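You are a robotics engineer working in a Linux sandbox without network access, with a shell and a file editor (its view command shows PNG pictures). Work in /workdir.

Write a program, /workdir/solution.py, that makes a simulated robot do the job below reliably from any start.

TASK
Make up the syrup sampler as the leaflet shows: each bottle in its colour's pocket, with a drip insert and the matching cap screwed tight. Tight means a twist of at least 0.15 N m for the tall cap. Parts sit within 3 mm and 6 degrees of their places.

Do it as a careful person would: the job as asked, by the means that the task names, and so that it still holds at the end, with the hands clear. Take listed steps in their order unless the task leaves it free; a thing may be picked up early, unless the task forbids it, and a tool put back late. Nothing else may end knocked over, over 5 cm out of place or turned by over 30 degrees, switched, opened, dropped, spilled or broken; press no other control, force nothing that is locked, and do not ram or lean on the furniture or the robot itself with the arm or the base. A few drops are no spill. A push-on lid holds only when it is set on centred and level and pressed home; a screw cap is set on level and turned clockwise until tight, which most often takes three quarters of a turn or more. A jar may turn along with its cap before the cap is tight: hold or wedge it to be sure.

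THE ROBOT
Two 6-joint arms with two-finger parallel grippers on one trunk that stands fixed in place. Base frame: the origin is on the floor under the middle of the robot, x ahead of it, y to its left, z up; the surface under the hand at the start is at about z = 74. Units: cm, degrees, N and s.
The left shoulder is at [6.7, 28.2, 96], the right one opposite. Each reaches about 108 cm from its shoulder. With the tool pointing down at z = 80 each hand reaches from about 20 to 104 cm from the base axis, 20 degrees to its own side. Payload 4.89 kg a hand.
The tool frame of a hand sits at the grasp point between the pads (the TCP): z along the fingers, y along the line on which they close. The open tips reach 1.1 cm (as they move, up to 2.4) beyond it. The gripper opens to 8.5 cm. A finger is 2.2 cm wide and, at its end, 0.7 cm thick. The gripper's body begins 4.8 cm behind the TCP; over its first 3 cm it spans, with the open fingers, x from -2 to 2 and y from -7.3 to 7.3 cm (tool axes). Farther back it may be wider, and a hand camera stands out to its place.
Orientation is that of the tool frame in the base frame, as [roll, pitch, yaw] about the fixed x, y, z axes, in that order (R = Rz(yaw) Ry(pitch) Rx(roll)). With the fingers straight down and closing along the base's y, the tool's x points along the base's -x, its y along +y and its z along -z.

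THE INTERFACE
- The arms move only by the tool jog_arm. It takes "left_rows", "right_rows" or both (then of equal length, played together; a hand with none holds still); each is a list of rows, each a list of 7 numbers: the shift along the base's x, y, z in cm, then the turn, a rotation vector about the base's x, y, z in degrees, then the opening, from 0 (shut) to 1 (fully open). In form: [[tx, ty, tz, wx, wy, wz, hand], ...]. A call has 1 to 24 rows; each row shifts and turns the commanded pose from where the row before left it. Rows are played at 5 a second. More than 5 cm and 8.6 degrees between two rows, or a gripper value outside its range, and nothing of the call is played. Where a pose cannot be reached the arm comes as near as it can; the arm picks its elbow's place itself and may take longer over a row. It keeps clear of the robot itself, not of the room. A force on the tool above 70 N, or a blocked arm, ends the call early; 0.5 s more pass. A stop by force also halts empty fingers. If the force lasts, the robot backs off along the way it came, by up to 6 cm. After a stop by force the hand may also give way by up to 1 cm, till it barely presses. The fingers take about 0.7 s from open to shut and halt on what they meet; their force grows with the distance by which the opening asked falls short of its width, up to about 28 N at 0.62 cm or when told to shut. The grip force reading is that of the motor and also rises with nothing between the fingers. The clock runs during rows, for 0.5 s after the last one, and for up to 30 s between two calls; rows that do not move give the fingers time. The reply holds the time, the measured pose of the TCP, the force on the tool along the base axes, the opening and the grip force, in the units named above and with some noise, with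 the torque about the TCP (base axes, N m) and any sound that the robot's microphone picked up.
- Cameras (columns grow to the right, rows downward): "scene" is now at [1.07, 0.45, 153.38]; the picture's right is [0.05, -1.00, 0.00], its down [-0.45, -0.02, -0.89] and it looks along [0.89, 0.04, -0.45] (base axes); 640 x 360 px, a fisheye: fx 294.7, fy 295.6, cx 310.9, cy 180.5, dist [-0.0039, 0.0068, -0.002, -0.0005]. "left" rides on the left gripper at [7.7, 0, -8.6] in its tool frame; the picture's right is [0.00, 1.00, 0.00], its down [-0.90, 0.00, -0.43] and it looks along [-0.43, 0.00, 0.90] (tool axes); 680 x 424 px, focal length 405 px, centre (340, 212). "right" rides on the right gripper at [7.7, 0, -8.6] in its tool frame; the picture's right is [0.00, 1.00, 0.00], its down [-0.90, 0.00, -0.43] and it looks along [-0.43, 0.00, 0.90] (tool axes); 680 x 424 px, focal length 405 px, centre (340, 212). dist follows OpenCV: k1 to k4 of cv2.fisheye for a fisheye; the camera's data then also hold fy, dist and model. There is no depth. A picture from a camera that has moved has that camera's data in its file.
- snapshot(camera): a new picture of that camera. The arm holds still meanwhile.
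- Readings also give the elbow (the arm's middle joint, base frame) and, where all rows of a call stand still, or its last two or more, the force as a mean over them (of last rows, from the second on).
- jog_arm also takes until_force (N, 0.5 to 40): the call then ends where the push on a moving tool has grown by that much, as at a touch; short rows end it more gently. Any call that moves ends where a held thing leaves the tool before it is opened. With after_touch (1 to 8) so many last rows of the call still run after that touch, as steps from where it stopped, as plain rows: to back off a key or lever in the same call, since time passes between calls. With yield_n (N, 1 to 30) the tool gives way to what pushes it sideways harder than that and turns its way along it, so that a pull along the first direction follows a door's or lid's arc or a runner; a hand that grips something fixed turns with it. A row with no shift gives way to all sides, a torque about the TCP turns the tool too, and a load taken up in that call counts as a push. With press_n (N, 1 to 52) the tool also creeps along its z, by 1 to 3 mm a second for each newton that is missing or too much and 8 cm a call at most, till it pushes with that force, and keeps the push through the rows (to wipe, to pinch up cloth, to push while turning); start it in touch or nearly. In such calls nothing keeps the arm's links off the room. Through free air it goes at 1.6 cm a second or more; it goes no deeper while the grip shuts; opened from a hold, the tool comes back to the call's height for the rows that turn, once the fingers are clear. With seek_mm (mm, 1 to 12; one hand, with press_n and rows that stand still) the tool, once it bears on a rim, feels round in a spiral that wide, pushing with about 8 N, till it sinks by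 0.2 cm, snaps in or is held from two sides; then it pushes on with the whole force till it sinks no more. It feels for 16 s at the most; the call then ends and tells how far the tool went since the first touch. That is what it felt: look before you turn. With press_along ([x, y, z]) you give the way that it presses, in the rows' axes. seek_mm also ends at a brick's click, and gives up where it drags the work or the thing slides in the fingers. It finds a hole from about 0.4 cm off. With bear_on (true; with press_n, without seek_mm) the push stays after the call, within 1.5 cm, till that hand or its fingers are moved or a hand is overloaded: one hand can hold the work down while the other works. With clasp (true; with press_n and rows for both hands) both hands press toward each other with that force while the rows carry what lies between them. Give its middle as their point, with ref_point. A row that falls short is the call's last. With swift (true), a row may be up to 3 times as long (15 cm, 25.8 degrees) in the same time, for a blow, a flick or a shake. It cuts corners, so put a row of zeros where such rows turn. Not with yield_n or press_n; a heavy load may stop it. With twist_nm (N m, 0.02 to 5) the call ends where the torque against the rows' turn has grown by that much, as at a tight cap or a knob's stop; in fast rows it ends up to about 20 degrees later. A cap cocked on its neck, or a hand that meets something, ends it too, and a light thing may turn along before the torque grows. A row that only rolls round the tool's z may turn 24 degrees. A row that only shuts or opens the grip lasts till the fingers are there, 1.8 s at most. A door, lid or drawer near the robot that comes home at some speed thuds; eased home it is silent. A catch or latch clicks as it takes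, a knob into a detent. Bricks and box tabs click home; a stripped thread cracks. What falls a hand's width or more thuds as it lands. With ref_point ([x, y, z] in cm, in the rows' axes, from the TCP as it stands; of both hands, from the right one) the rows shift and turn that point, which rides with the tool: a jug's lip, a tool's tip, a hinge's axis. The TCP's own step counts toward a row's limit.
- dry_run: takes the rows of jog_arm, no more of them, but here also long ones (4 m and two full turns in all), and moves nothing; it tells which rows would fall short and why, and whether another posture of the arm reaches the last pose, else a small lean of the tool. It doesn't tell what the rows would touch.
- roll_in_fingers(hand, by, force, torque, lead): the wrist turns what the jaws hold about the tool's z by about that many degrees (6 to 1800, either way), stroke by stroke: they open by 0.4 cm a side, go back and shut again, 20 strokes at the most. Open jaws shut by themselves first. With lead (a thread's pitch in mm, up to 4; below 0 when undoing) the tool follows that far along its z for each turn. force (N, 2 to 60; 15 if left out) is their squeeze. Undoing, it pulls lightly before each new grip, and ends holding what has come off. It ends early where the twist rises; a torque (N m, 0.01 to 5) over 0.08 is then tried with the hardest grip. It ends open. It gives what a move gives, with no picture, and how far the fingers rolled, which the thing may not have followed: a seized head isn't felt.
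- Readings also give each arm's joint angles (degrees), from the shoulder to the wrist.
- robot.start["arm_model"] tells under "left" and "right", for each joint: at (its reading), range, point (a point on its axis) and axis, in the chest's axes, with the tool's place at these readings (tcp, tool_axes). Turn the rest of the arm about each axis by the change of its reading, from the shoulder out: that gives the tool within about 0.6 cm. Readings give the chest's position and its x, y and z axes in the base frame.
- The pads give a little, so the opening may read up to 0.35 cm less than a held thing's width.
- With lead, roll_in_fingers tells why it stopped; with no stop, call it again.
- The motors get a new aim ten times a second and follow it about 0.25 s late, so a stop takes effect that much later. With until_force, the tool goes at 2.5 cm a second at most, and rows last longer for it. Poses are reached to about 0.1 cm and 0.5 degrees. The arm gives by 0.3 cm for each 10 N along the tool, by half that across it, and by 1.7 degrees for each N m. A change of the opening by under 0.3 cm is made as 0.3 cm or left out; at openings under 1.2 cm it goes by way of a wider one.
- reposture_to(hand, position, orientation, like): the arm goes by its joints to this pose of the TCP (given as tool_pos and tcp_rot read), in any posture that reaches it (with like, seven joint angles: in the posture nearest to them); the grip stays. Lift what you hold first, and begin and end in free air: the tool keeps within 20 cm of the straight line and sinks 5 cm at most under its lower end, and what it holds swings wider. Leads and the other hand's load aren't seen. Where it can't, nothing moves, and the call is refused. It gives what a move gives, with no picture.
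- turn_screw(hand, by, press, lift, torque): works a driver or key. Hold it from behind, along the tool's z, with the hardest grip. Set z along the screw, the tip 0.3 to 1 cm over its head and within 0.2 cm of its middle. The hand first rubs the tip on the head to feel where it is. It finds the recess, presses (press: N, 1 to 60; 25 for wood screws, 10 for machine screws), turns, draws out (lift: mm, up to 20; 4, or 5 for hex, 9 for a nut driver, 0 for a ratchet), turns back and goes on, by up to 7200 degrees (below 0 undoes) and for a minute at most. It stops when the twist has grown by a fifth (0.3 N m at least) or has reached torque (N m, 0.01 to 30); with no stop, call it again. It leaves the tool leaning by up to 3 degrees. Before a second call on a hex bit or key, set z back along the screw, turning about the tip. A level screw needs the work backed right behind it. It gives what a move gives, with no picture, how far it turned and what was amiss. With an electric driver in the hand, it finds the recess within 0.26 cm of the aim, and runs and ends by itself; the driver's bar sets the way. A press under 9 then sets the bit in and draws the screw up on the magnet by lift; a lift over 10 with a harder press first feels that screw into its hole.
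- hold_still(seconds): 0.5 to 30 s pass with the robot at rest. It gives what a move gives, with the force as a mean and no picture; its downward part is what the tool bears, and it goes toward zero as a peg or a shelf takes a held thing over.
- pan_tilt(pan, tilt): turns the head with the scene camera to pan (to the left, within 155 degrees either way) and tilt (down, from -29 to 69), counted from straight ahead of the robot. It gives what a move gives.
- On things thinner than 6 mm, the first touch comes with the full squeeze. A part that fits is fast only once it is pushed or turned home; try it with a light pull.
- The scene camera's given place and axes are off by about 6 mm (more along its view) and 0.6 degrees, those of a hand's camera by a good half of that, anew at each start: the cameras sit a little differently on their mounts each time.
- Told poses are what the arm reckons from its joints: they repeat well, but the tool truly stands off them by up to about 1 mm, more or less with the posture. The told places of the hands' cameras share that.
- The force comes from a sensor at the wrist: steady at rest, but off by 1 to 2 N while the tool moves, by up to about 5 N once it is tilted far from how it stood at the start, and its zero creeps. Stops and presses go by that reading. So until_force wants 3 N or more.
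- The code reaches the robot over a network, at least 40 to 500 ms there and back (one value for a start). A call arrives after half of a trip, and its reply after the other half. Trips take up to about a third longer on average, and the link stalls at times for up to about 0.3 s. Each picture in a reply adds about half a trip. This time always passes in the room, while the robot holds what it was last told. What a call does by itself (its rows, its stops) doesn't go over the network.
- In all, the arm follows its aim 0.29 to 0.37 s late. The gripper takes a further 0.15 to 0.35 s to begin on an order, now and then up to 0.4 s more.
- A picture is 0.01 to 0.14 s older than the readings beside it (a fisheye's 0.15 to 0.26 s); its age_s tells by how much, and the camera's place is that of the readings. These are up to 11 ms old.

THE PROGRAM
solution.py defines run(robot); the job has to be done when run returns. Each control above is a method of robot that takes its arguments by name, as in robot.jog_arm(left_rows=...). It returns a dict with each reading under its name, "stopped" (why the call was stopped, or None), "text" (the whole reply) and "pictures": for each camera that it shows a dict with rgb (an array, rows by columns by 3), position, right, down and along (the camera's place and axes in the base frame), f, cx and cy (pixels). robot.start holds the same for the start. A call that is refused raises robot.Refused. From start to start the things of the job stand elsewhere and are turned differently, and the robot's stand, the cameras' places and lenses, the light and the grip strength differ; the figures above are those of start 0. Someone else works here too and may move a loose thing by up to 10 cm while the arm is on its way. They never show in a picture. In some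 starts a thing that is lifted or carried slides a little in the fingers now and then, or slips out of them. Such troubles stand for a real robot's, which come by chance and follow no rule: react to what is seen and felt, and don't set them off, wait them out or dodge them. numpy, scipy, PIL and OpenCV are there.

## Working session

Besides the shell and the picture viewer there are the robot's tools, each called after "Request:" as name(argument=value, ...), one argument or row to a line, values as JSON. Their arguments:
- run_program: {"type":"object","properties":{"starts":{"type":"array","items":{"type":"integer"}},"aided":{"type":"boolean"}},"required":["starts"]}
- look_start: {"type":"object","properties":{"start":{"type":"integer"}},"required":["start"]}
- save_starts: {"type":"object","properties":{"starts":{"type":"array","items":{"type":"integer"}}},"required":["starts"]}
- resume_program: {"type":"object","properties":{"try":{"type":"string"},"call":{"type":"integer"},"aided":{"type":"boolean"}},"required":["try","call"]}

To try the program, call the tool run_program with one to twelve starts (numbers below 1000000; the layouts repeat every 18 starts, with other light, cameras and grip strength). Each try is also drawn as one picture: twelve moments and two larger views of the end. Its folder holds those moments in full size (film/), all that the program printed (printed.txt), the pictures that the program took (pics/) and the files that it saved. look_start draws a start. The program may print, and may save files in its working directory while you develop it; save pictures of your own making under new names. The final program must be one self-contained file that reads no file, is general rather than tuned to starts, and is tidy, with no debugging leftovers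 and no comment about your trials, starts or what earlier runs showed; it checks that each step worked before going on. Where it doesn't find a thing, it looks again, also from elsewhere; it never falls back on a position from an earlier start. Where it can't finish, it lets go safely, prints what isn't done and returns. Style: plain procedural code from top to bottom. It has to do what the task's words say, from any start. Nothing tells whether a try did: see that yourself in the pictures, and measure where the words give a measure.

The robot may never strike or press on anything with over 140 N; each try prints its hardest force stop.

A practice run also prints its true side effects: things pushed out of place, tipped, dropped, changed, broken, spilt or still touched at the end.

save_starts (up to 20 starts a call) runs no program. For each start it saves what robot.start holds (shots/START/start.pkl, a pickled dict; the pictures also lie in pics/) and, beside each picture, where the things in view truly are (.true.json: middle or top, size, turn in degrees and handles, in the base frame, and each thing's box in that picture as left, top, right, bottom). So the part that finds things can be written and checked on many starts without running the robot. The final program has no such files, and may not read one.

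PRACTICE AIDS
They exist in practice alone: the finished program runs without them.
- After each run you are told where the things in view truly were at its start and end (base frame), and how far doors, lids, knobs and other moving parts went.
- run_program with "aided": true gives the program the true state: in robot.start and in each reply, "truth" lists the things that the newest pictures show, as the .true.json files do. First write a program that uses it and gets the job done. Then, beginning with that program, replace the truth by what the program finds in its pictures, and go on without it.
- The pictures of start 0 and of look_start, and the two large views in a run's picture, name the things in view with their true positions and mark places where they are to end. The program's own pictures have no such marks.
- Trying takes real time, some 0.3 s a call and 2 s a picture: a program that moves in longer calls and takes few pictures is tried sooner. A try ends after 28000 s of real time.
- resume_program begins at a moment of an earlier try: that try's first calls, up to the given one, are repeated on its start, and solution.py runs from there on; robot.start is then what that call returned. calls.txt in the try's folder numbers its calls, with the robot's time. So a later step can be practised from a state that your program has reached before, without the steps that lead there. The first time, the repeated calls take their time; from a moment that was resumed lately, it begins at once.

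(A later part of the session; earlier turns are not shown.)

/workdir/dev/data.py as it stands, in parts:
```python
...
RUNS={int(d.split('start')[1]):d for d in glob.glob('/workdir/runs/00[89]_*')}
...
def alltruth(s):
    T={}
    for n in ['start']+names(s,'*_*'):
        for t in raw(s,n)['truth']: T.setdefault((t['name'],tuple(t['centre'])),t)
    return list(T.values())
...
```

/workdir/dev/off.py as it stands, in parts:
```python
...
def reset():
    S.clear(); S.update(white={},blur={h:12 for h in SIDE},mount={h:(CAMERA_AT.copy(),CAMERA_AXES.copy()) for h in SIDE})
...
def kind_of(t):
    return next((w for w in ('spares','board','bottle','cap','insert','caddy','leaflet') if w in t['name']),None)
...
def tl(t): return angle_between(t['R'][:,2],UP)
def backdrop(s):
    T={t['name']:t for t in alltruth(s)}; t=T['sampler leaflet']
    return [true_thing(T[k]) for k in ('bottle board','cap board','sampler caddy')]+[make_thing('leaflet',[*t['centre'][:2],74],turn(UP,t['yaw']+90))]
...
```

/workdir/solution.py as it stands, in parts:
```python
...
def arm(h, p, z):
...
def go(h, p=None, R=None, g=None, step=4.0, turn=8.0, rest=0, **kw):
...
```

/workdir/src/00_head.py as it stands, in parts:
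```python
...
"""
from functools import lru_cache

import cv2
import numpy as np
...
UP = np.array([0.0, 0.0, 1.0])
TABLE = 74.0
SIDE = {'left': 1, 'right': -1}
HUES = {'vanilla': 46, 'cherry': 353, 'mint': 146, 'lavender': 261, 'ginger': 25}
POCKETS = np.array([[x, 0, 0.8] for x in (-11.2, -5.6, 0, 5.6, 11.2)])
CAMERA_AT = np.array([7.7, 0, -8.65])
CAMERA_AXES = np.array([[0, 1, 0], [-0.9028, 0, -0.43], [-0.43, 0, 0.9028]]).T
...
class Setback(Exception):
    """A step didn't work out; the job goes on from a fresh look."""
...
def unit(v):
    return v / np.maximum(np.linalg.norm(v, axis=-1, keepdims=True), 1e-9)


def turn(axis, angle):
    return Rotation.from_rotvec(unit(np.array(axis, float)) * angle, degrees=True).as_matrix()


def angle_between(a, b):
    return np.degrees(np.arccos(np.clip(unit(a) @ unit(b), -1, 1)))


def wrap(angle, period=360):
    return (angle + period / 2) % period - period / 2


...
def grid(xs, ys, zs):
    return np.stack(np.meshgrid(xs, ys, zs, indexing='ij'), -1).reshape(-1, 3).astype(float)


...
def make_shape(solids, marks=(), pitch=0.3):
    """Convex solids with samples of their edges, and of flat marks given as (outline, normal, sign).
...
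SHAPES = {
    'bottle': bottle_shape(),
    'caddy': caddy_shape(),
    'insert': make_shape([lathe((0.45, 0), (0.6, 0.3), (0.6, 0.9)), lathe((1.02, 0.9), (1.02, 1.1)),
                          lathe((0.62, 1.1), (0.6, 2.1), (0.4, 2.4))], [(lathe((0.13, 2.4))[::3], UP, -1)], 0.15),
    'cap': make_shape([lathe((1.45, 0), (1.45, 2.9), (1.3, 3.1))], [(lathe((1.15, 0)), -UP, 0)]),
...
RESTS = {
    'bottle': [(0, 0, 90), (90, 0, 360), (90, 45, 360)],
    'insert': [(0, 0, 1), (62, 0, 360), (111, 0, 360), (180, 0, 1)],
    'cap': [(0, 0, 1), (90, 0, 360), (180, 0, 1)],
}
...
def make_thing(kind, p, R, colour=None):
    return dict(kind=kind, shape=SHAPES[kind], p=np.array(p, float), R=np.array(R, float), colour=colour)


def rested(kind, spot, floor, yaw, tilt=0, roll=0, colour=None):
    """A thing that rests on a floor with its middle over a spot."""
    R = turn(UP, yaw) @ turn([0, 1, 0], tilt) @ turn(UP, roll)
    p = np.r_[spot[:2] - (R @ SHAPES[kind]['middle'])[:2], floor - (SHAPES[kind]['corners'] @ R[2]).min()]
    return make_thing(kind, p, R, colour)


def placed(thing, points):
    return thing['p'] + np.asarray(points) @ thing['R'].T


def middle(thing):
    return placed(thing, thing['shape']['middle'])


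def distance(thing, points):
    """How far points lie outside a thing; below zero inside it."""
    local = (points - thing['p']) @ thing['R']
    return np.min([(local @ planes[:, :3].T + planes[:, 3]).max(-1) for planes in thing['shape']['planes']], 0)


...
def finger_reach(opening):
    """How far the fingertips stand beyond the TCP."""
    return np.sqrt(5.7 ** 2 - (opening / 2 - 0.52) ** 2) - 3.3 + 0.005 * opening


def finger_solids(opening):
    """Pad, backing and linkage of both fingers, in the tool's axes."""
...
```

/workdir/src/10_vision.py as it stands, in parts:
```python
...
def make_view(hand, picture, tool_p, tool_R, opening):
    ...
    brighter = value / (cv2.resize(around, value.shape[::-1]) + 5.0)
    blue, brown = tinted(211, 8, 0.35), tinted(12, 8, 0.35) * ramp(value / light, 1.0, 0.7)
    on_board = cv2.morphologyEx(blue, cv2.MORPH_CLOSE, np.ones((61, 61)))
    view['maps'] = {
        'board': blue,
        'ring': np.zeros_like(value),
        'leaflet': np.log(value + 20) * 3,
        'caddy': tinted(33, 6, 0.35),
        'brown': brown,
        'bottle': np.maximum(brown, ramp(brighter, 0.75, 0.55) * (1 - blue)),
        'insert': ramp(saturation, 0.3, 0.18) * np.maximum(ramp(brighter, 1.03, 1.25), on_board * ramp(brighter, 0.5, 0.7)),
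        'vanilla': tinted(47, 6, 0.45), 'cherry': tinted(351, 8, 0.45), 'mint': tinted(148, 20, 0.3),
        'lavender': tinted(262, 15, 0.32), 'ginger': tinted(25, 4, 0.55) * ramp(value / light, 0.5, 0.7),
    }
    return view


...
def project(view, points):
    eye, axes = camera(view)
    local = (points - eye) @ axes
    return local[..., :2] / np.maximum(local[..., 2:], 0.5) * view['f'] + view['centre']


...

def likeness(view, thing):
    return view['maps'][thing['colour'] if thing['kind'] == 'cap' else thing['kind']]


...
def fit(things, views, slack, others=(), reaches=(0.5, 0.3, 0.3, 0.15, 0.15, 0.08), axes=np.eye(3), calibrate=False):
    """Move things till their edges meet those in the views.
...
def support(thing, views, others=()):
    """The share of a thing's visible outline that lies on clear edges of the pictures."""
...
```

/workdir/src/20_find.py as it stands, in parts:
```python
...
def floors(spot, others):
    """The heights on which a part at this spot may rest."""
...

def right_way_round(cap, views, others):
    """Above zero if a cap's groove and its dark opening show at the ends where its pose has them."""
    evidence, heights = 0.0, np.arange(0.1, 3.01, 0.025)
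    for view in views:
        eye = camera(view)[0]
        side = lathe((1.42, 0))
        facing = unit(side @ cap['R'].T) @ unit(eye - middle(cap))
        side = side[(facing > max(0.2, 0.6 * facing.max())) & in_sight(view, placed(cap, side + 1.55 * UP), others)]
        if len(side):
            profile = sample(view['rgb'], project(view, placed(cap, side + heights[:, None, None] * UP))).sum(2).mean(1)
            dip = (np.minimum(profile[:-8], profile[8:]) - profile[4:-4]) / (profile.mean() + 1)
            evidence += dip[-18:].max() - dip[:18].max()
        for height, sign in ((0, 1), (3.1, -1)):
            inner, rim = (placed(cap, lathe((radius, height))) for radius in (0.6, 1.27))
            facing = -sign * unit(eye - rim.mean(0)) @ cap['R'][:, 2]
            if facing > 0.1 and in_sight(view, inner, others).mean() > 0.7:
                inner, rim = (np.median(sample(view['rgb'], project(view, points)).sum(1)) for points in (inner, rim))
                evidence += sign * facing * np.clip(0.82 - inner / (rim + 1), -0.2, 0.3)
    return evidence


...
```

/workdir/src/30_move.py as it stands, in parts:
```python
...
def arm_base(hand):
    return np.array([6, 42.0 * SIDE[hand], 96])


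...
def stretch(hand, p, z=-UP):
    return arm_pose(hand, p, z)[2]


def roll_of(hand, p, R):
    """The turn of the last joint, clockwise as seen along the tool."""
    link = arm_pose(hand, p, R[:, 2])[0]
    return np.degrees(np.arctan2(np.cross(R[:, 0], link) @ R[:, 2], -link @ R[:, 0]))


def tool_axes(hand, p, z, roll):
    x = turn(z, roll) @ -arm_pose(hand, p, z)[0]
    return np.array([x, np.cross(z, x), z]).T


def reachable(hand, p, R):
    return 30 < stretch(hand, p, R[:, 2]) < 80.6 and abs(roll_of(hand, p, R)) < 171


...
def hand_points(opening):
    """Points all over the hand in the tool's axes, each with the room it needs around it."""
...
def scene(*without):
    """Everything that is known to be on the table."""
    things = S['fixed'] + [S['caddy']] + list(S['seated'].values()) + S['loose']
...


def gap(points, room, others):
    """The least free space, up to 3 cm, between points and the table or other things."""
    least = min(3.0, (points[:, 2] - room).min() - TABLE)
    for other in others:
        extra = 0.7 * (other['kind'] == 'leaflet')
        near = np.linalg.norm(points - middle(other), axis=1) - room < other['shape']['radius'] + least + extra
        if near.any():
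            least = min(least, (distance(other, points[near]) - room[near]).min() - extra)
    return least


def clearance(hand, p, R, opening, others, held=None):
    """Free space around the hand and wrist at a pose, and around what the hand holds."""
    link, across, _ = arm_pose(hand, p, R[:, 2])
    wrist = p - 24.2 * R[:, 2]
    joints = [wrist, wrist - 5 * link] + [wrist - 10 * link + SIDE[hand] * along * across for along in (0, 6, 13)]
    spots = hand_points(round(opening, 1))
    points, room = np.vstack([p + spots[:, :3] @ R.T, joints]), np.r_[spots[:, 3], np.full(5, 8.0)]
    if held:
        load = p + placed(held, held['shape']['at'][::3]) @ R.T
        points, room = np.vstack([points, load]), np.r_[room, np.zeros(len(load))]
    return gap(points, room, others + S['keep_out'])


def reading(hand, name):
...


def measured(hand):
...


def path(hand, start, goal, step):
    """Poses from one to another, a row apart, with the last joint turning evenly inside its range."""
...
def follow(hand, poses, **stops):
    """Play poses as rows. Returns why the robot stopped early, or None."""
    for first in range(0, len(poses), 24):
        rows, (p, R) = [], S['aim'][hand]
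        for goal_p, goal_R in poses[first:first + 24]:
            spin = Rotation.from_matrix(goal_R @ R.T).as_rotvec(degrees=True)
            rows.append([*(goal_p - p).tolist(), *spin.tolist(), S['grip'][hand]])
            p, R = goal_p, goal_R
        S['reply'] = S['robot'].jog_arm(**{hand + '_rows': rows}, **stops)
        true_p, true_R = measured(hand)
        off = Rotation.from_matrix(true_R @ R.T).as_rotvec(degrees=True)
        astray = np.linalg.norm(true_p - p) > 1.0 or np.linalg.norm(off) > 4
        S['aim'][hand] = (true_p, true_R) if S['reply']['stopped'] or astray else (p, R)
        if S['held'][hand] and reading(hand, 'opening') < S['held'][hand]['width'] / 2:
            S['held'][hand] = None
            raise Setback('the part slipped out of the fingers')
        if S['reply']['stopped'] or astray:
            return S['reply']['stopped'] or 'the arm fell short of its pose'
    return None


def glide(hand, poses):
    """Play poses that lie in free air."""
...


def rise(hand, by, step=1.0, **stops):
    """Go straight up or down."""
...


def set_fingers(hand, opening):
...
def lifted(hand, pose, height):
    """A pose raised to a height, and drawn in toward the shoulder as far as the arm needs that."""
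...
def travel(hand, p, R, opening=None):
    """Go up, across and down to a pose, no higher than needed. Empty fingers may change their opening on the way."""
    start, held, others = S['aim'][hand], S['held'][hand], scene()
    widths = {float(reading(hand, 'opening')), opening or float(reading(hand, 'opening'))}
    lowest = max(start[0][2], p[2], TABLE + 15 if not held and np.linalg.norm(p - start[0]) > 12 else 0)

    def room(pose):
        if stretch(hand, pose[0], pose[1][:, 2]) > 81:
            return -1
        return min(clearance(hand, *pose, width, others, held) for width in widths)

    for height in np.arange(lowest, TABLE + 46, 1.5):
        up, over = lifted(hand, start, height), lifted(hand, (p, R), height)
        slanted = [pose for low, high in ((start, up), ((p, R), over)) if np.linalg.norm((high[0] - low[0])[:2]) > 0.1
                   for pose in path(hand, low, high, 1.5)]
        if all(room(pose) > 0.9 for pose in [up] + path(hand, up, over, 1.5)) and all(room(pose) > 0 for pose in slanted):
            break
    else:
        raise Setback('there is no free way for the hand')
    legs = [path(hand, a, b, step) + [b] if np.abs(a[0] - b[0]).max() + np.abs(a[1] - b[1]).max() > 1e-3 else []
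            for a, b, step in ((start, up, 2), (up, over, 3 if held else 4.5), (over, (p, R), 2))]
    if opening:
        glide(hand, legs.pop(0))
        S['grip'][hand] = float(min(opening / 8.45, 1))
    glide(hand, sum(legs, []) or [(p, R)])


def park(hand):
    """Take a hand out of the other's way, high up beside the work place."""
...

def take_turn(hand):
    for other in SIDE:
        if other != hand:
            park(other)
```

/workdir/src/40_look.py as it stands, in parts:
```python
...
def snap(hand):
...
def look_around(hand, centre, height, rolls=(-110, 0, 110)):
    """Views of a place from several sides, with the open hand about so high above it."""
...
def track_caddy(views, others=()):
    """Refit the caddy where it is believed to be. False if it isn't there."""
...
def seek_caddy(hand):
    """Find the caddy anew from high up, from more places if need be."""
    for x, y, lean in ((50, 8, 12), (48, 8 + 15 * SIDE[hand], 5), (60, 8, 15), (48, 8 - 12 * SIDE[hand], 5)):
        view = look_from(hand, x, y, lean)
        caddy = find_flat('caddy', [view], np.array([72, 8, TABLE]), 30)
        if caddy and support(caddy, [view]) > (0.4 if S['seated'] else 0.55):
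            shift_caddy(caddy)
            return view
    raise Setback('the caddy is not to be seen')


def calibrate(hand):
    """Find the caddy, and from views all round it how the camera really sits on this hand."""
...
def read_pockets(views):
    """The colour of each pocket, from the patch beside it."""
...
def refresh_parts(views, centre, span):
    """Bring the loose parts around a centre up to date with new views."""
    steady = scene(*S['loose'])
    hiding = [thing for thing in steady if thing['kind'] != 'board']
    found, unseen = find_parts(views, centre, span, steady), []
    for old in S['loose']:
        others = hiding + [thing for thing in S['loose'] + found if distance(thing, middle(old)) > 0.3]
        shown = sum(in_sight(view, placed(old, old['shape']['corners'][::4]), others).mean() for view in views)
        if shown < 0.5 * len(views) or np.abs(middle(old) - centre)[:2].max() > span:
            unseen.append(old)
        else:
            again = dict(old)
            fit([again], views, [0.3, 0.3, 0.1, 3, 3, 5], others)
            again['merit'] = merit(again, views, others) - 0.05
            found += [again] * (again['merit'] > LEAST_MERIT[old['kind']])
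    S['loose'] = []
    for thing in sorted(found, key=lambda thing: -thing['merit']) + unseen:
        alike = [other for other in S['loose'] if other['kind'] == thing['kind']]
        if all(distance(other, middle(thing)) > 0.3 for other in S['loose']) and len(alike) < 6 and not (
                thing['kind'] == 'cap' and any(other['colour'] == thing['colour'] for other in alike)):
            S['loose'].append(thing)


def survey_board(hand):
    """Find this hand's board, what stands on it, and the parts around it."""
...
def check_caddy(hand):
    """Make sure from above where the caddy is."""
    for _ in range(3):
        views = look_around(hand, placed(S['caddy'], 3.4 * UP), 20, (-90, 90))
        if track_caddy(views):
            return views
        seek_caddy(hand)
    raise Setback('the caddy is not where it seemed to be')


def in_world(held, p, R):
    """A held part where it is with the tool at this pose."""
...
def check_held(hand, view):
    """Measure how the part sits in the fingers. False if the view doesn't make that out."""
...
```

```bash
cd /workdir && cat > src/50_plan.py <<'E'
# ---------------------------------------------------------------- planning

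def axes_along(axis, near_y):
    y = unit(near_y - axis * (axis @ near_y))
    return np.array([np.cross(y, axis), y, axis]).T


@lru_cache(maxsize=None)
def holds(kind):
    """The ways to hold a thing, each as its pose in the tool's axes."""
    found = []
    for height, width, roll, bite, cost in GRIPS[kind]:
        fingers = dict(shape=make_shape(finger_solids(width + 0.3), pitch=9), p=np.zeros(3), R=np.eye(3))
        for slant, aside, _ in grid(range(-120, 121, 10), [0, -0.5, 0.5] if kind == 'insert' else [0], [0]):
            R = turn([0, 1, 0], 180 + slant) @ turn(UP, roll)
            held = make_thing(kind, [aside, 0, finger_reach(width) - bite] - height * R[:, 2], R)
            if distance(fingers, placed(held, held['shape']['at'])).min() > 0.12:
                found.append(dict(held, width=width, cost=cost + abs(aside)))
    return found


def slant_of(held):
    return angle_between(held['R'][:, 2], -UP)


def ready(held, leeway=1):
    """Whether a part is held so that it can go straight into its place."""
    return slant_of(held) < MOST_SLANT[held['kind']] + leeway and held['width'] == GRIPS[held['kind']][0][1]


def pose_for(held, foot, axes):
    """The tool's pose that brings a held part to a place, with the pads closing along the given y axis."""
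    R = axes @ axes_along(held['R'][:, 2], np.array([0, 1.0, 0])).T
    return foot - R @ held['p'], R


def strain(hand, p, R):
    """How awkward a pose is for the arm."""
    return ((angle_between(R[:, 2], -UP) / 45) ** 2 + abs(roll_of(hand, p, R)) / 300
            + 0.15 * max(0, stretch(hand, p, R[:, 2]) - 76))


def tightness(hand, p, R, opening, held, others):
    """How cramped the fingers are at a pose, shut and open, and on the way up from it; inf if they don't fit."""
    below = [other for other in others if other['kind'] in ('board', 'ring')]
    beside = [other for other in others if other['kind'] not in ('board', 'ring')]
    over = min(clearance(hand, p, R, width, below) for width in (held['width'], opening))
    if over < 0.14:
        return np.inf
    around = clearance(hand, p, R, held['width'], beside, floor=0)
    for lift in (0, 1.5, 3, 6):
        if around < 0.12:
            break
        around = min(around, clearance(hand, p + lift * UP, R, opening, beside, floor=0))
    tips = hand_points(round(opening, 1))[:, :3] @ R.T
    if around < 0.12 or min(distance(in_world(held, -lift * UP, R), tips).min() for lift in (0.7, 1.4, 2.5, 4)) < 0.12:
        return np.inf
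    return 5 * max(0, 0.5 - over) + 3 * max(0, 1 - around) + 0.2 * (3 - around)


def grasps(hand, part, others, charge, count=1):
    """The best few grasps of a part. charge tells the extra cost of a hold, inf if it is of no use."""
    kind, axis = part['kind'], part['R'][:, 2]
    if kind in ('bottle', 'caddy'):
        axes = part['R']
    else:
        axes = axes_along(axis, np.cross(UP, axis) if abs(axis[2]) < 0.999 else np.array([0, 1.0, 0]))
    turned = np.array([axes @ turn(UP, roll) for roll in range(0, 360, {'bottle': 90, 'caddy': 180}.get(kind, 15))])
    failed = [R for spot, R in S['failed'] if np.linalg.norm(spot - middle(part)) < 1.5]
    options, found = [], []
    for held in holds(kind):
        extra, frames = held['cost'] + charge(held), turned @ held['R'].T
        for R in frames[(frames[:, 2, 2] < -0.45) & (np.abs(frames[:, 2, 1]) < 0.3) & (extra < np.inf)]:
            p = part['p'] - R @ held['p']
            if reachable(hand, p, R) and reachable(hand, p + 4 * UP, R):
                repeats = sum(abs(R[:, 1] @ old[:, 1]) > 0.9 and R[:, 2] @ old[:, 2] > 0.98 for old in failed)
                options.append(dict(hand=hand, held=held, p=p, R=R, cost=extra + strain(hand, p, R) + 8 * abs(R[2, 1]) + 2 * repeats))
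    for grasp in sorted(options, key=lambda grasp: grasp['cost']):
        if len(found) >= count and grasp['cost'] >= found[count - 1]['cost']:
            break
        trials = [(extra + tightness(hand, grasp['p'], grasp['R'], grasp['held']['width'] + play, grasp['held'], others), play)
                  for extra, play in ((0, 1.3), (1, 0.7))]
        cost, play = min(trials)
        if cost < np.inf:
            found.append(dict(grasp, cost=grasp['cost'] + cost, opening=grasp['held']['width'] + play))
            found.sort(key=lambda grasp: grasp['cost'])
    return found[:count]


def on_table(points, margin):
    """Which points lie at most so far outside the area that the two boards span."""
    corners = np.vstack([placed(things[0], things[0]['shape']['corners']) for things in S['boards'].values()])
    sides = ConvexHull(corners[:, :2]).equations
    return (points[..., :2] @ sides[:, :2].T + sides[:, 2]).max(-1) < margin


def free_spots(hands, near, others):
    """Roomy level places within easy reach of the hands, each with its height, the best first."""
    spots = grid(np.arange(44, 96, 2), np.arange(-56, 66, 2), [TABLE])
    level = on_table(spots, -4)
    for board in (things[0] for things in S['boards'].values()):
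        outside = (np.abs((spots - board['p']) @ board['R'])[:, :2] - [16, 11]).max(1)
        spots[outside < 0, 2] += 0.8
        level &= np.abs(outside) > 5
    spots = spots[level]
    room = np.min([distance(other, spots + 0.5 * UP) for other in others if other['kind'] != 'board'], 0)
    cost = 0.04 * np.linalg.norm(spots - near, axis=1) - np.minimum(room, 10)
    for hand in hands:
        cost += 0.3 * np.maximum(0, np.linalg.norm((spots - arm_base(hand))[:, :2], axis=1) - 72)
    chosen = []
    for spot in spots[room > 3][np.argsort(cost[room > 3])]:
        if len(chosen) < 4 and all(np.linalg.norm(spot - other) > 7 for other in chosen):
            chosen.append(spot)
    return chosen


def landings(hand, held, tilt, users, near, others):
    """Ways to put a held part down at a tilt, a few for each free spot."""
    for spot in free_spots({hand, *users[:1]}, near, others):
        options = []
        for yaw, sign, _ in grid(range(0, 360, 30), {-1, 1} if tilt else [1], [0]):
            p, R = pose_for(held, np.zeros(3), turn(UP, yaw) @ turn([0, 1, 0], sign * tilt))
            part = in_world(held, p, R)
            shift = spot - np.r_[middle(part)[:2], placed(part, part['shape']['corners'])[:, 2].min()]
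            p, part = p + shift, dict(part, p=part['p'] + shift)
            if R[2, 2] < -0.44 and reachable(hand, p, R) and reachable(hand, p + 4 * UP, R):
                away = part['R'][:, 2] @ unit((spot - arm_base(users[0])) * [1, 1, 0])
                cost = strain(hand, p, R) + away + tightness(hand, p, R, held['width'] + 1.3, held, others)
                if cost < np.inf and min(distance(other, placed(part, part['shape']['corners'])).min()
                                         for other in others if other['kind'] != 'board') > 1:
                    options.append(dict(p=p, R=R, part=part, cost=cost))
        yield from sorted(options, key=lambda landing: landing['cost'])[:2]


def plan(part, users, relays, others):
    """The grasp that begins to get a part ready in one of the users' hands, putting it down so many times on the way."""
    if not relays:
        for hand in users:
            for grasp in grasps(hand, part, others, lambda held: slant_of(held) / 15 if ready(held) else np.inf):
                return grasp
        return None
    for hand in sorted(SIDE, key=lambda hand: hand != users[0]):
        for tilt in PUT_DOWN[part['kind']]:
            def charge(held):
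                lean = abs(slant_of(held) - tilt)
                return (lean / 45) ** 2 if lean < 61 else np.inf

            for grasp in grasps(hand, part, others, charge, 3):
                for landing in islice(landings(hand, grasp['held'], tilt, users, part['p'], others), 3):
                    if plan(landing['part'], users, relays - 1, others):
                        return grasp
    return None


def pocket_stretch(hand, caddy):
    """How far an arm stretches to work over each pocket."""
    return np.array([stretch(hand, np.r_[pocket[:2], TABLE + 19]) for pocket in placed(caddy, POCKETS)])


def caddy_places(caddy, others):
    """Free places for the caddy, first those near it where both hands reach all pockets with ease."""
    spots = grid(np.arange(52, 84, 1.5), np.arange(-14, 18, 1.5), [TABLE])
    rim = SHAPES['caddy']['at'][::4] * [1, 1, 0] + 0.4 * UP
    options = []
    for spin in range(-90, 90, 10):
        R = turn(UP, spin) @ caddy['R']
        points = spots[:, None] + rim @ R.T
        free = on_table(points, 5).all(1) & on_table(spots, -3)
        for other in others:
            free[free] = distance(other, points[free]).min(1) > {'board': 1.2, 'leaflet': 11}.get(other['kind'], 2.5)
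        for spot in spots[free]:
            thing = dict(caddy, p=spot, R=R)
            worst = max(pocket_stretch(hand, thing).max() for hand in SIDE)
            options.append((3 * max(0, worst - 76.5) + 0.2 * np.linalg.norm(spot - caddy['p']) + abs(spin) / 30, thing))
    return [thing for _, thing in sorted(options, key=lambda option: option[0])]


E
cat > src/60_handle.py <<'E'
# ---------------------------------------------------------------- picking up and putting down

def creep(hand, p, R, slow, force=4):
    """Go down to a pose, slowly for the last stretch, and stop at a touch. Gives how far above it the tool ended."""
    near = p + min(slow, S['aim'][hand][0][2] - p[2]) * UP, R
    follow(hand, path(hand, S['aim'][hand], near, 0.5) + path(hand, near, (p, R), 0.15), until_force=force)
    return reading(hand, 'tool_pos')[2] - p[2]


def inspect(hand, part):
    """Look at a part from close by. Gives it with its true pose, or None if it isn't there."""
    centre = middle(part)
    views = look_around(hand, centre, 11.5 if part['kind'] == 'bottle' else 6.5, (-50, 50))
    refresh_parts(views, centre, 7)
    alike = [thing for thing in S['loose'] if thing['kind'] == part['kind'] and np.linalg.norm(middle(thing) - centre) < 3]
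    if not alike or not any(thing['views'] is views for thing in alike):
        return None
    return min(alike, key=lambda thing: np.linalg.norm(middle(thing) - centre))


def pick(part, grasp):
    """Take a thing with a planned grasp and lift it a little."""
    hand, p, R = grasp['hand'], grasp['p'], grasp['R']
    top = placed(part, part['shape']['corners'])[:, 2].max()
    lift = max(2.5, top + 1.2 - (p + 2.4 * R[:, 2])[2])
    travel(hand, p + lift * UP, R, grasp['opening'])
    view, again = snap(hand), dict(part)
    hiding = [thing for thing in scene(part) if thing['kind'] != 'board']
    fit([again], [view], [0.2, 0.2, 1e-3, 1e-3, 1e-3, 2], hiding)
    shift = middle(again) - middle(part)
    if support(again, [view], hiding) < 0.3 or np.linalg.norm(shift) > 0.45:
        raise Setback(f"the {part['kind']} is no longer where it was")
    S['failed'].append((middle(part), R))
    if np.linalg.norm(shift) > 0.2:
        p = p + shift
    glide(hand, path(hand, S['aim'][hand], (p + lift * UP, R), 1))
    if creep(hand, p, R, 0.6, 6) > 0.35:
        raise Setback('the fingers met something on their way down')
    set_fingers(hand, 0)
    width = float(reading(hand, 'opening'))
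    held = next((held for held in [grasp['held']] + holds(part['kind']) if -0.35 < width - held['width'] < 0.3), None)
    if not held or held is not grasp['held'] and part['kind'] != 'bottle':
        set_fingers(hand, max(grasp['opening'], width + 0.6))
        raise Setback(f"the fingers didn't close on the {part['kind']}")
    if held is not grasp['held']:
        held = dict(held, p=grasp['held']['p'], R=axes_along(grasp['held']['R'][:, 2], np.array([0, 1.0, 0])))
    S['held'][hand] = dict(held, colour=part['colour'])
    S['loose'] = [thing for thing in S['loose'] if thing is not part]
    if part is S['caddy']:
        S['caddy'] = None
    if rise(hand, 2.5, 0.5):
        raise Setback(f"the {part['kind']} didn't come free")
    S['failed'].pop()


def verify_hold(hand):
    """Look at the part in the fingers, against another background if need be."""
    for _ in range(3):
        if check_held(hand, snap(hand)):
            return
        p, R = S['aim'][hand]
        travel(hand, *lifted(hand, (p, tool_axes(hand, p, R[:, 2], 0.5 * roll_of(hand, p, R))), p[2] + 4))
    raise Setback('the part in the fingers is not to be made out')


def let_go(hand):
    """Open the fingers a little and draw the hand up and clear. Gives the part as it was let go."""
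    held, S['held'][hand] = S['held'][hand], None
    part = in_world(held, *measured(hand))
    set_fingers(hand, held['width'] + 1.3)
    p, R = S['aim'][hand]
    top = placed(part, part['shape']['corners'])[:, 2].max()
    rise(hand, max(2.5, top + 1.2 - (p + 2.4 * R[:, 2])[2]), 0.8)
    return part


def land(hand, foot, axes):
    """Carry the held part to a place on the table and set it down there."""
    p, R = pose_for(S['held'][hand], foot, axes)
    travel(hand, p + 2 * UP, R)
    check_held(hand, snap(hand))
    if slant_of(dict(R=-axes.T @ R @ S['held'][hand]['R'])) < 15:
        p, R = pose_for(S['held'][hand], foot, axes)
        glide(hand, path(hand, S['aim'][hand], (p + 2 * UP, R), 1))
    creep(hand, p - 0.08 * UP, R, 0.9, 3)
    return let_go(hand)


def put_down(hand, users):
    """Put the held part where the users' hands can best take it again."""
    held, others = S['held'][hand], scene()
    near, last_resort = S['aim'][hand][0], None
    for relays in range(3):
        for tilt in PUT_DOWN[held['kind']]:
            for landing in islice(landings(hand, held, tilt, users, near, others), 4):
                last_resort = last_resort or landing
                if plan(landing['part'], users, relays, others):
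                    return land_part(hand, landing)
    if not last_resort:
        raise Setback('there is no place to put the part down')
    return land_part(hand, last_resort)


def land_part(hand, landing):
    part = landing['part']
    part = land(hand, part['p'], axes_along(part['R'][:, 2], landing['R'][:, 1]))
    S['loose'].append(dict(part, merit=0, views=None))
    return S['loose'][-1]


def put_caddy_down(hand):
    """Set the held caddy down at the best place that the hand can take it to."""
    held, others = S['held'][hand], scene()
    here = in_world(held, *S['aim'][hand])
    here.update(p=np.r_[here['p'][:2], TABLE], R=axes_along(UP, here['R'][:, 1]))
    for place in caddy_places(here, others) + [here]:
        axes = axes_along(UP, place['R'][:, 1] * np.sign(held['R'][1, 1]))
        p, R = pose_for(held, place['p'], axes)
        if place is here or reachable(hand, p, R) and tightness(hand, p, R, held['width'] + 1.3, held, others) < np.inf:
            land(hand, place['p'], axes)
            S['caddy'] = place
            return check_caddy(hand)


def draw_caddy_near():
    """Move the empty caddy if the hands can't reach all of its pockets where it stands."""
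    def worst(caddy):
        return max(pocket_stretch(hand, caddy).max() for hand in SIDE)

    if worst(S['caddy']) < 79.8:
        return False
    places = caddy_places(S['caddy'], scene(S['caddy']))
    if not places or worst(places[0]) > worst(S['caddy']) - 0.5:
        return False
    hand = min(SIDE, key=lambda hand: max(0, stretch(hand, S['caddy']['p']) - 76) + (hand != S['turn']))
    take_turn(hand)
    refresh_parts(check_caddy(hand), S['caddy']['p'], 20)
    for grasp in grasps(hand, S['caddy'], scene(S['caddy']), lambda held: slant_of(held) / 10 if slant_of(held) < 35 else np.inf):
        pick(S['caddy'], grasp)
        put_caddy_down(hand)
        return True
    return False


# ---------------------------------------------------------------- assembling

def seat_of(kind, pocket):
    """Where the foot of a part belongs."""
    if kind == 'bottle':
        return placed(S['caddy'], POCKETS[pocket])
    return S['seated']['bottle', pocket]['p'] + SEAT[kind] * UP


def track_bottle(pocket, views, others=()):
    """Refit a bottle in its pocket. False if it isn't there."""
    old = S['seated']['bottle', pocket]
    bottle, hiding = dict(old), [thing for thing in scene(old) if thing['kind'] != 'board'] + list(others)
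    fit([bottle], views, [0.3, 0.3, 0.1 * (len(views) > 1) + 1e-3, 1e-3, 1e-3, 2], hiding)
    if support(bottle, views, hiding) < 0.35 or np.linalg.norm(bottle['p'] - old['p']) > 0.6:
        return False
    shift = (bottle['p'] - old['p']) * [1, 1, 0]
    for (kind, index), thing in S['seated'].items():
        thing['p'] = thing['p'] + shift * (index == pocket)
    return True


def hover(hand, pocket):
    """Bring the held part over its pocket and measure both. Gives the axes in which it is to go in."""
    kind = S['held'][hand]['kind']
    foot, options = np.r_[seat_of(kind, pocket)[:2], HOVER], []
    for yaw in range(0, 360, 180 if kind == 'bottle' else 15):
        axes = axes_along(UP, S['caddy']['R'] @ turn(UP, yaw)[:, 1])
        high, low = (pose_for(S['held'][hand], at, axes) for at in (foot, seat_of(kind, pocket)))
        if reachable(hand, *high) and reachable(hand, *low) and clearance(hand, *high, 5, scene()) > 1:
            room = clearance(hand, *low, S['held'][hand]['width'] + 1.3, [thing for thing in scene() if distance(thing, low[0] * [1, 1, 0] + [0, 0, TABLE + 8.5]) > 1.5])
            wanted = -165 if kind == 'cap' else 100 * np.sign(roll_of(hand, *S['aim'][hand]))
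            options.append((abs(roll_of(hand, *low) - wanted) / 100 + strain(hand, *high) + 5 * max(0, 0.8 - room), axes, high))
    if not options:
        raise Setback(f'the {kind} can not be brought over its pocket')
    _, axes, (p, R) = min(options, key=lambda option: option[0])
    roll, views = roll_of(hand, p, R), []
    first = tool_axes(hand, p, R[:, 2], np.clip(roll - 180 * np.sign(roll), -168, 168))
    for pose in [(p, first)] * int(clearance(hand, p, first, 5, scene(), S['held'][hand]) > 1) + [(p, R)]:
        travel(hand, *pose)
        follow(hand, [pose] * 2)
        views.append(snap(hand))
    if not check_held(hand, views[-1]) or not ready(S['held'][hand], 5):
        raise Setback(f'the {kind} does not sit right in the fingers')
    for view in views:
        view['free'] = view['free'] * uncovered(view, in_world(S['held'][hand], view['p'], view['R']))
    if not track_caddy(views) or kind != 'bottle' and not track_bottle(pocket, views):
        raise Setback('the caddy is not where it was')
    return axes_along(UP, S['caddy']['R'][:, 1] * np.sign(S['caddy']['R'][:, 1] @ axes[:, 1])) if kind == 'bottle' else axes


def set_in(hand, pocket):
    """Lower the held part into its place, with a new look and aim whenever it lands on the rim."""
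    kind = S['held'][hand]['kind']
    for nudge in ((0, 0), (0, 0), (0.15, 0), (-0.15, 0), (0, 0.12), (0, -0.12), (0.3, 0), (-0.3, 0)):
        axes = hover(hand, pocket)
        if S['held'][hand]['colour'] not in (None, S['colours'][pocket]):
            raise Setback(f'the {kind} is of another colour')
        foot = seat_of(kind, pocket) + axes @ [*nudge, 0]
        glide(hand, path(hand, S['aim'][hand], pose_for(S['held'][hand], np.r_[foot[:2], HOVER], axes), 1))
        p, R = pose_for(S['held'][hand], foot - 0.12 * UP, axes)
        short = creep(hand, p, R, ENTRY[kind] + 0.8)
        if kind == 'bottle' and 0.3 < short < ENTRY[kind] - 0.4:
            short = creep(hand, p, R, ENTRY[kind], 10)
        if short < 0.45:
            return
        rise(hand, 3)
    raise Setback(f'the {kind} does not go in')


def twist(hand):
    """The torque with which the cap resists being turned clockwise."""
    follow(hand, [S['aim'][hand]] * 3)
    return reading(hand, 'wrist_torque')[2]


def screw_rows(hand, centre, angle, step):
    """Poses that turn the tool clockwise about the upright through a centre, and sink with the thread."""
    p, R = S['aim'][hand]
    angles = np.linspace(0, angle, int(np.ceil(abs(angle) / step)) + 1)[1:]
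    return [(centre + turn(UP, -a) @ (p - centre) - PITCH * a / 360 * UP, turn(UP, -a) @ R) for a in angles]


def regrip(hand, centre):
    """Let go of a cap on its neck, roll back, and take it again squarely."""
    held, S['held'][hand] = S['held'][hand], None
    p = np.r_[centre[:2], S['aim'][hand][0][2]]
    set_fingers(hand, held['width'] + 0.9)
    R = tool_axes(hand, p, -UP, roll_of(hand, *S['aim'][hand]))
    glide(hand, path(hand, S['aim'][hand], (p, R), 1) + path(hand, (p, R), (p, tool_axes(hand, p, -UP, -165)), 1))
    idle = twist(hand)
    set_fingers(hand, 0)
    if abs(reading(hand, 'opening') - held['width']) > 0.35:
        set_fingers(hand, held['width'] + 1.3)
        raise Setback("the fingers didn't close on the cap again")
    S['held'][hand] = dict(held, p=held['p'] * UP, R=turn([0, 1, 0], 180))
    return idle


def screw_on(hand, pocket):
    """Turn the cap that sits on its neck till it is tight. Gives the twist that it reached."""
    centre, idle, turned = seat_of('cap', pocket), None, 0
    while turned < MOST_TURN:
        start = S['aim'][hand][1]
        stopped = follow(hand, screw_rows(hand, centre, 120 - roll_of(hand, *S['aim'][hand]), 8), twist_nm=0.1)
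        turned += (roll_of(hand, centre, S['aim'][hand][1]) - roll_of(hand, centre, start))
        if stopped and idle is not None:
            reached = twist(hand) - idle
            for _ in range(14):
                if reached > TIGHT or roll_of(hand, *S['aim'][hand]) > 166:
                    break
                follow(hand, screw_rows(hand, centre, 3, 3))
                reached = twist(hand) - idle
            if reached > 0.18:
                return reached
        idle = regrip(hand, centre)
        turned += 30 * bool(stopped)
    return 0


def confirm(hand, kind, pocket, colour):
    """See from two sides that a part sits in its place; else note where it is."""
    foot = seat_of(kind, pocket) - (kind == 'cap') * THREAD * UP
    roll = roll_of(hand, *S['aim'][hand])
    views = look_around(hand, foot + SHAPES[kind]['corners'][:, 2].max() * UP, 7, (roll, roll - 150 * np.sign(roll)))
    due = make_thing(kind, foot, S['caddy']['R'], colour)
    if not track_caddy(views, [due]):
        raise Setback('the caddy is not where it was')
    due['p'] = seat_of(kind, pocket) - (kind == 'cap') * THREAD * UP
    part, hiding = dict(due), [thing for thing in scene() if thing['kind'] != 'board']
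    fit([part], views, [0.3, 0.3, 0.3, 4, 4, 2], hiding, reaches=(0.5, 0.5, 0.3, 0.3, 0.15, 0.15, 0.08))
    off, tilt = middle(part) - middle(due), angle_between(part['R'][:, 2], UP)
    if support(part, views, hiding) < 0.35:
        raise Setback(f'the {kind} is not to be seen in its place')
    if np.linalg.norm(off[:2]) > 0.3 or abs(off[2]) > 0.3 or tilt > 5.5:
        S['loose'].append(dict(part, merit=0, views=None))
        raise Setback(f'the {kind} is not seated')
    S['seated'][kind, pocket] = dict(due, p=due['p'] + off * [1, 1, 0] * (kind == 'bottle'))


E
cat > src/70_job.py <<'E'
# ---------------------------------------------------------------- the job

def users_of(kind, pockets):
    """The hands that can work over these pockets, the usual one first."""
    hands = sorted(SIDE, key=lambda hand: (hand == 'left') != (kind == 'bottle'))
    able = [hand for hand in hands if pocket_stretch(hand, S['caddy'])[pockets].min() < 80.3]
    return able[:1] or hands[:1]


def open_pockets(part):
    """The pockets that still lack a part like this."""
    return [i for i in range(5) if (part['kind'], i) not in S['seated'] and part['colour'] in (None, S['colours'][i])]


def choose(parts):
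    """Of some loose parts, the one that is easiest to get ready, with its first grasp."""
    for relays in range(4):
        moves = [(part, plan(part, users_of(part['kind'], open_pockets(part) or [2]), relays, scene(part))) for part in parts]
        moves = [move for move in moves if move[1]]
        if moves:
            return min(moves, key=lambda move: move[1]['cost'])
    return None, None


def search(kind):
    """Look over the table, place by place, till a part of this kind turns up that is still needed."""
    own = 'left' if kind == 'bottle' else 'right'
    centre = S['boards'][own][0]['p']
    places = [(0, 0), (-14, 0), (14, 0), (0, -24), (0, 24), (-14, -28), (14, -28), (-14, 28), (14, 28),
              (0, -50 * SIDE[own]), (0, -72 * SIDE[own])]
    for x, y in places:
        spot = centre + [x, y, 0]
        hand = 'left' if spot[1] > 5 else 'right'
        take_turn(hand)
        try:
            refresh_parts(look_around(hand, spot, 24), spot, 22)
        except Setback:
            continue
        if any(part['kind'] == kind and open_pockets(part) for part in S['loose']):
            return
    S['searches'] += 1


def clear_way(parts):
    """Move the neighbour that is most likely in the way of parts that can't be grasped."""
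    def nearness(thing):
        return min(np.linalg.norm(middle(thing) - middle(part)) for part in parts if part is not thing or len(parts) == 1)

    for thing in sorted((thing for thing in S['loose'] if all(thing is not part for part in parts) or len(parts) > 1), key=nearness):
        users = users_of(thing['kind'], [2])
        if nearness(thing) < 12 and plan(thing, users, 1, scene(thing)):
            take_turn(users[0])
            thing = inspect(users[0], thing)
            grasp = thing and plan(thing, users, 1, scene(thing))
            if grasp:
                take_turn(grasp['hand'])
                pick(thing, grasp)
                verify_hold(grasp['hand'])
                return put_down(grasp['hand'], users)
    raise Setback('no part can be grasped')


def fit_next(kind):
    """Get one more part of a kind into its place, or one step nearer to that."""
    parts = [part for part in S['loose'] if part['kind'] == kind and open_pockets(part)]
    if not parts:
        return search(kind)
    part, grasp = choose(parts)
    rough = part or parts[len(S['failed']) % len(parts)]
    hand = grasp['hand'] if grasp else min(SIDE, key=lambda hand: stretch(hand, rough['p']))
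    take_turn(hand)
    part = inspect(hand, rough)
    if not part:
        S['loose'] = [thing for thing in S['loose'] if thing is not rough]
        raise Setback(f'the {kind} is not where it was')
    if not open_pockets(part):
        return None
    if not grasp:
        return choose([part])[0] or clear_way([part])
    grasp = choose([part])[1]
    if not grasp:
        return None
    hand = grasp['hand']
    take_turn(hand)
    pick(part, grasp)
    verify_hold(hand)
    held = S['held'][hand]
    reach = pocket_stretch(hand, S['caddy'])
    pockets = sorted((i for i in open_pockets(held) if reach[i] < 80.3), key=lambda i: -reach[i])
    if not pockets or not ready(held, 5):
        return put_down(hand, users_of(kind, open_pockets(held) or [2]))
    pocket = pockets[-1] if slant_of(held) > 8 else pockets[0]
    set_in(hand, pocket)
    reached = screw_on(hand, pocket) if kind == 'cap' else TIGHT
    let_go(hand)
    confirm(hand, kind, pocket, held['colour'])
    if not reached:
        S['slack'].append(pocket)


def recover():
    """After a setback: get clear, put down what is held, and look again where it happened."""
    hand, spot = S['turn'], S['aim'][S['turn']][0] * [1, 1, 0] + TABLE * UP
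    held = S['held'][hand]
    if S['aim'][hand][0][2] < TABLE + 16:
        rise(hand, 4)
    if held and held['kind'] == 'caddy':
        put_caddy_down(hand)
    elif held:
        check_held(hand, snap(hand))
        put_down(hand, users_of(held['kind'], open_pockets(held) or [2]))
    if len(S['boards']) == 2:
        if not S['caddy'] or distance(S['caddy'], spot) < 12:
            check_caddy(hand)
        refresh_parts(look_around(hand, spot, 22), spot, 20)


def missing():
    return [(kind, i) for kind in ('bottle', 'insert', 'cap') for i in range(5) if (kind, i) not in S['seated']]


def advance():
    """Do the next step of the job."""
    for hand in ('left', 'right'):
        if hand not in S['boards']:
            take_turn(hand)
            views = calibrate(hand)
            S['colours'] = S['colours'] or read_pockets(views)
            survey_board(hand)
            return
    if S['seated'] or not draw_caddy_near():
        fit_next(missing()[0][0])


def run(robot):
    S.update(robot=robot, reply=robot.start, white={}, fixed=[], boards={}, leaflet=None, keep_out=[], caddy=None, colours=None,
             seated={}, loose=[], failed=[], slack=[], searches=0, turn='left')
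    S.update(aim={hand: measured(hand) for hand in SIDE}, grip=dict.fromkeys(SIDE, 1.0), held=dict.fromkeys(SIDE),
             blur=dict.fromkeys(SIDE, 12), mount=dict.fromkeys(SIDE, (CAMERA_AT, CAMERA_AXES)))
    upset, setbacks = False, 0
    for _ in range(120):
        if not missing() or setbacks > 25 or S['searches'] > 1:
            break
        try:
            if upset:
                recover()
            upset = False
            advance()
        except (Setback, robot.Refused) as trouble:
            print('Setback:', trouble)
            upset, setbacks = True, setbacks + 1
    for hand in SIDE:
        try:
            park(hand)
        except (Setback, robot.Refused) as trouble:
            print('Setback:', trouble)
    for kind, i in missing():
        print(f'Not done: the {kind} of pocket {i + 1}')
E
python3 - <<'E'
import re
def sub(f,a,b):
    s=open(f).read(); assert s.count(a)==1,(f,a,s.count(a)); open(f,'w').write(s.replace(a,b))
H='/workdir/src/00_head.py'; M='/workdir/src/30_move.py'; L='/workdir/src/40_look.py'; V='/workdir/src/10_vision.py'; F='/workdir/src/20_find.py'
sub(H,"from functools import lru_cache\n","from functools import lru_cache\nfrom itertools import islice\n")
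sub(H,"\nS = {}\n",'''
# Where the pads may take a thing: height on it, width there, its roll in the fingers, how far the tips pass, and a cost.
GRIPS = {
    'bottle': [(4.8, 3.6, 0, 1.0, 0), (4.8, 4.9, 45, 1.0, 4)],
    'cap': [(1.6, 2.9, 0, 0.95, 0), (1.6, 2.9, 0, 0.5, 1)],
    'insert': [(1.85, 1.22, 0, 0.55, 0), (1.85, 1.22, 0, 0.35, 0.7), (1.0, 2.04, 0, 0.7, 2), (1.0, 2.04, 0, 0.45, 3)],
    'caddy': [(2.2, 6.4, 0, 0.8, 0)],
}
MOST_SLANT = {'bottle': 10, 'insert': 20, 'cap': 0}
PUT_DOWN = {'bottle': (0, 90), 'insert': (62, 45), 'cap': (0, 90)}

# Assembly: a part's foot above the bottle's when it is set on, and how far before that it meets the rim.
SEAT = {'insert': 7.7, 'cap': 7.95}
ENTRY = {'bottle': 2.6, 'insert': 0.9, 'cap': 0.85}
HOVER = TABLE + 13
THREAD, PITCH, MOST_TURN = 0.6, 0.3, 1200
TIGHT = 0.24

S = {}
''')
sub(M,'''def gap(points, room, others):
    """The least free space, up to 3 cm, between points and the table or other things."""
    least = min(3.0, (points[:, 2] - room).min() - TABLE)''','''def gap(points, room, others, floor):
    """The least free space, up to 3 cm, between points and a floor or other things."""
    least = min(3.0, (points[:, 2] - room).min() - floor)''')
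sub(M,"others, held=None):","others, held=None, floor=TABLE):")
sub(M,"others + S['keep_out'])","others + S['keep_out'], floor)")
sub(M,'''        if S['held'][hand] and reading(hand, 'opening') < S['held'][hand]['width'] / 2:
            S['held'][hand] = None
            raise Setback('the part slipped out of the fingers')
        if S['reply']['stopped'] or astray:
            return S['reply']['stopped'] or 'the arm fell short of its pose'
''','''        stopped = S['reply']['stopped'] or astray and 'the arm fell short of its pose'
        if stopped and S['held'][hand]:
            S['reply'] = S['robot'].hold_still(seconds=0.5)
        if S['held'][hand] and reading(hand, 'opening') < S['held'][hand]['width'] / 2:
            S['held'][hand] = None
            raise Setback('the part slipped out of the fingers')
        if stopped:
            return stopped
''')
sub(M,'''    glide(hand, sum(legs, []) or [(p, R)])
''','''    glide(hand, sum(legs, []) or [(p, R)])
    if opening and abs(reading(hand, 'opening') - opening) > 0.3:
        set_fingers(hand, opening)
''')
sub(M,'''def take_turn(hand):
    for other in SIDE:
        if other != hand:
            park(other)
''','''def take_turn(hand):
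    """Leave the work place to one hand."""
    for other in SIDE:
        if other != hand:
            park(other)
    S['turn'] = hand
''')
sub(V,'''def likeness(view, thing):''','''def uncovered(view, thing):
    """A mask of the pixels that a thing leaves free."""
    mask = np.zeros(view['free'].shape, np.uint8)
    cv2.fillConvexPoly(mask, cv2.convexHull(project(view, placed(thing, thing['shape']['corners'])).astype(np.int32)), 1)
    return 1 - cv2.dilate(mask, np.ones((7, 7)))


def likeness(view, thing):''')
sub(V,"        'brown': brown,\n","")
sub(L,'''        if caddy and support(caddy, [view]) > (0.4 if S['seated'] else 0.55):
''','''        if caddy and support(caddy, [view]) > (0.4 if S['seated'] else 0.55):
            if S['seated'] and caddy['R'][:, 0] @ S['caddy']['R'][:, 0] < 0:
                caddy['R'] = caddy['R'] * [-1, -1, 1]
''')
sub(L,'''    for _ in range(3):
        views = look_around(hand, placed(S['caddy'], 3.4 * UP), 20, (-90, 90))
        if track_caddy(views):
            return views
        seek_caddy(hand)
''','''    for attempt in range(3):
        if attempt or not S['caddy']:
            seek_caddy(hand)
        views = look_around(hand, placed(S['caddy'], 3.4 * UP), 20, (-90, 90))
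        if track_caddy(views):
            return views
''')
sub(L,'''    S['loose'] = []
    for thing in sorted(found''','''    S['loose'] = []
    for thing in found:
        thing['views'] = views
        settle(thing, steady)
    for thing in sorted(found''')
sub(F,'''def right_way_round(''','''def settle(thing, others):
    """Set a part that is all but upright, or all but on a floor, exactly so."""
    centre, axis = middle(thing), thing['R'][:, 2]
    if abs(axis[2]) > 0.995:
        thing['R'] = axes_along(np.sign(axis[2]) * UP, thing['R'][:, 1])
        thing['p'] = centre - thing['R'] @ thing['shape']['middle']
    lowest = placed(thing, thing['shape']['corners'])[:, 2].min()
    drop = min((lowest - floor for floor in floors(centre, others)), key=abs)
    thing['p'] = thing['p'] - drop * (abs(drop) < 0.3) * UP


def right_way_round(''')
P='/workdir/src/50_plan.py'
a='''def axes_along(axis, near_y):
    y = unit(near_y - axis * (axis @ near_y))
    return np.array([np.cross(y, axis), y, axis]).T


'''
sub(P,a,'')
sub(H,"def wrap(angle",a+"def wrap(angle")
E
cat > dev/build.sh <<'E'
#!/bin/bash
# build.sh [dev]
cd /workdir; cat src/*.py > solution.py
if [ "$1" = dev ]; then cat dev/wrap.py >> solution.py; fi
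python3 -m py_compile solution.py && wc -l solution.py
E
chmod +x dev/build.sh
cat > dev/p1.py <<'E'
exec(open('/workdir/dev/off.py').read())
def world(s):
    reset(); T=alltruth(s); B=backdrop(s); seen=set(); L=[]
    S.update(boards={'left':[B[0]],'right':[B[1]]},caddy=B[2],leaflet=B[3],keep_out=[],seated={},failed=[],colours=list(HUES))
    ins=np.array([t['centre'] for t in T if kind_of(t)=='insert' and t['tilt']<5]); sy=np.sign(((ins-B[1]['p'])@B[1]['R'])[:,1].mean())
    S['boards']['right']+=[make_thing('ring',placed(B[1],[x,5.5*sy,.8]),np.eye(3)) for x in (-11,-5.5,0,5.5,11)]
    S['fixed']=sum(S['boards'].values(),[])+[B[3]]
    for t in T:
        k=kind_of(t)
        if k in RESTS:
            tilt=min((r[0] for r in RESTS[k]),key=lambda a:abs(a-t['tilt']))
            L.append(rested(k,np.array(t['centre']),max(74,t['foot_top_z'][0]) if tilt==0 else min(floors(np.array(t['centre']),B)),t['yaw']+(np.random.rand()*360 if tilt else 0),tilt))
    S['loose']=L
if __name__=='__main__':
  t0=time.time(); print({k:len(holds(k)) for k in GRIPS},time.time()-t0)
  for s in sorted(RUNS):
    world(s); c=S['caddy']; w=lambda c:[round(pocket_stretch(h,c).max(),1) for h in SIDE]
    t0=time.time(); P=caddy_places(c,scene(c))
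    print(s,s%18,'caddy',c['p'][:2],w(c),len(P),P and (P[0]['p'][:2],round(angle_between(P[0]['R'][:,0],c['R'][:,0])),w(P[0])),round(time.time()-t0,1))
    if max(w(c))>79.8: S['caddy']=P[0]
    for part in S['loose']:
        t0=time.time(); users=users_of(part['kind'],[2])
        for r in range(4):
            g=plan(part,users,r,scene(part))
            if g: break
        if r or not g or g['cost']>2.2 or tl(part)>5: print('    ',part['kind'],middle(part).round(0),round(tl(part)),'relays',r,g and (g['hand'],round(g['cost'],1),'slant',round(slant_of(g['held'])),'w',g['held']['width'],'lean',round(angle_between(g['R'][:,2],-UP)),round(g['opening'],1)),round(time.time()-t0,1))
E
python3 dev/p1.py
```

```text
{'bottle': 50, 'cap': 50, 'insert': 184, 'caddy': 11} 0.20220255851745605
19 1 caddy [72.9 12.3] [np.float64(74.6), np.float64(80.3)] 1127 (array([70. , 11.5]), 10, [np.float64(73.3), np.float64(76.3)]) 1.5
     cap [ 75. -33.  75.] 90 relays 1 ('right', np.float64(3.7), 'slant', 50, 'w', 2.9, 'lean', 40, 4.2) 0.1
20 2 caddy [75.9 10.1] [np.float64(72.1), np.float64(89.6)] 790 (array([64.,  4.]), 10, [np.float64(63.8), np.float64(76.3)]) 1.1
     cap [ 56. -22.  75.] 90 relays 1 ('right', np.float64(3.7), 'slant', 50, 'w', 2.9, 'lean', 40, 4.2) 0.2
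     cap [ 94. -28.  75.] 90 relays 1 ('right', np.float64(4.8), 'slant', 60, 'w', 2.9, 'lean', 30, 4.2) 0.1Traceback (most recent call last):
  File "/workdir/dev/p1.py", line 24, in <module>
    g=plan(part,users,r,scene(part))
  File "/workdir/src/50_plan.py", line 144, in plan
    for landing in islice(landings(hand, grasp['held'], tilt, users, part['p'], others), 3):
                   ~~~~~~^^^^^^^^^^^^^^^^^^^^^^^^^^^^^^^^^^^^^^^^^^^^^^^^^^^^^^^^^^^^^^^^^^
  File "/workdir/src/50_plan.py", line 116, in landings
    for yaw, sign, _ in grid(range(0, 360, 30), {-1, 1} if tilt else [1], [0]):
                        ~~~~^^^^^^^^^^^^^^^^^^^^^^^^^^^^^^^^^^^^^^^^^^^^^^^^^^
  File "/workdir/src/00_head.py", line 77, in grid
    return np.stack(np.meshgrid(xs, ys, zs, indexing='ij'), -1).reshape(-1, 3).astype(float)
           ~~~~~~~~~~~~~~~~~~~~~~~~~~~~~~~~~~~~~~~~~~~~~~~~~~~~~~~~~~~~~~~~~~~~~~~~~~^^^^^^^
TypeError: float() argument must be a string or a real number, not 'set'
```

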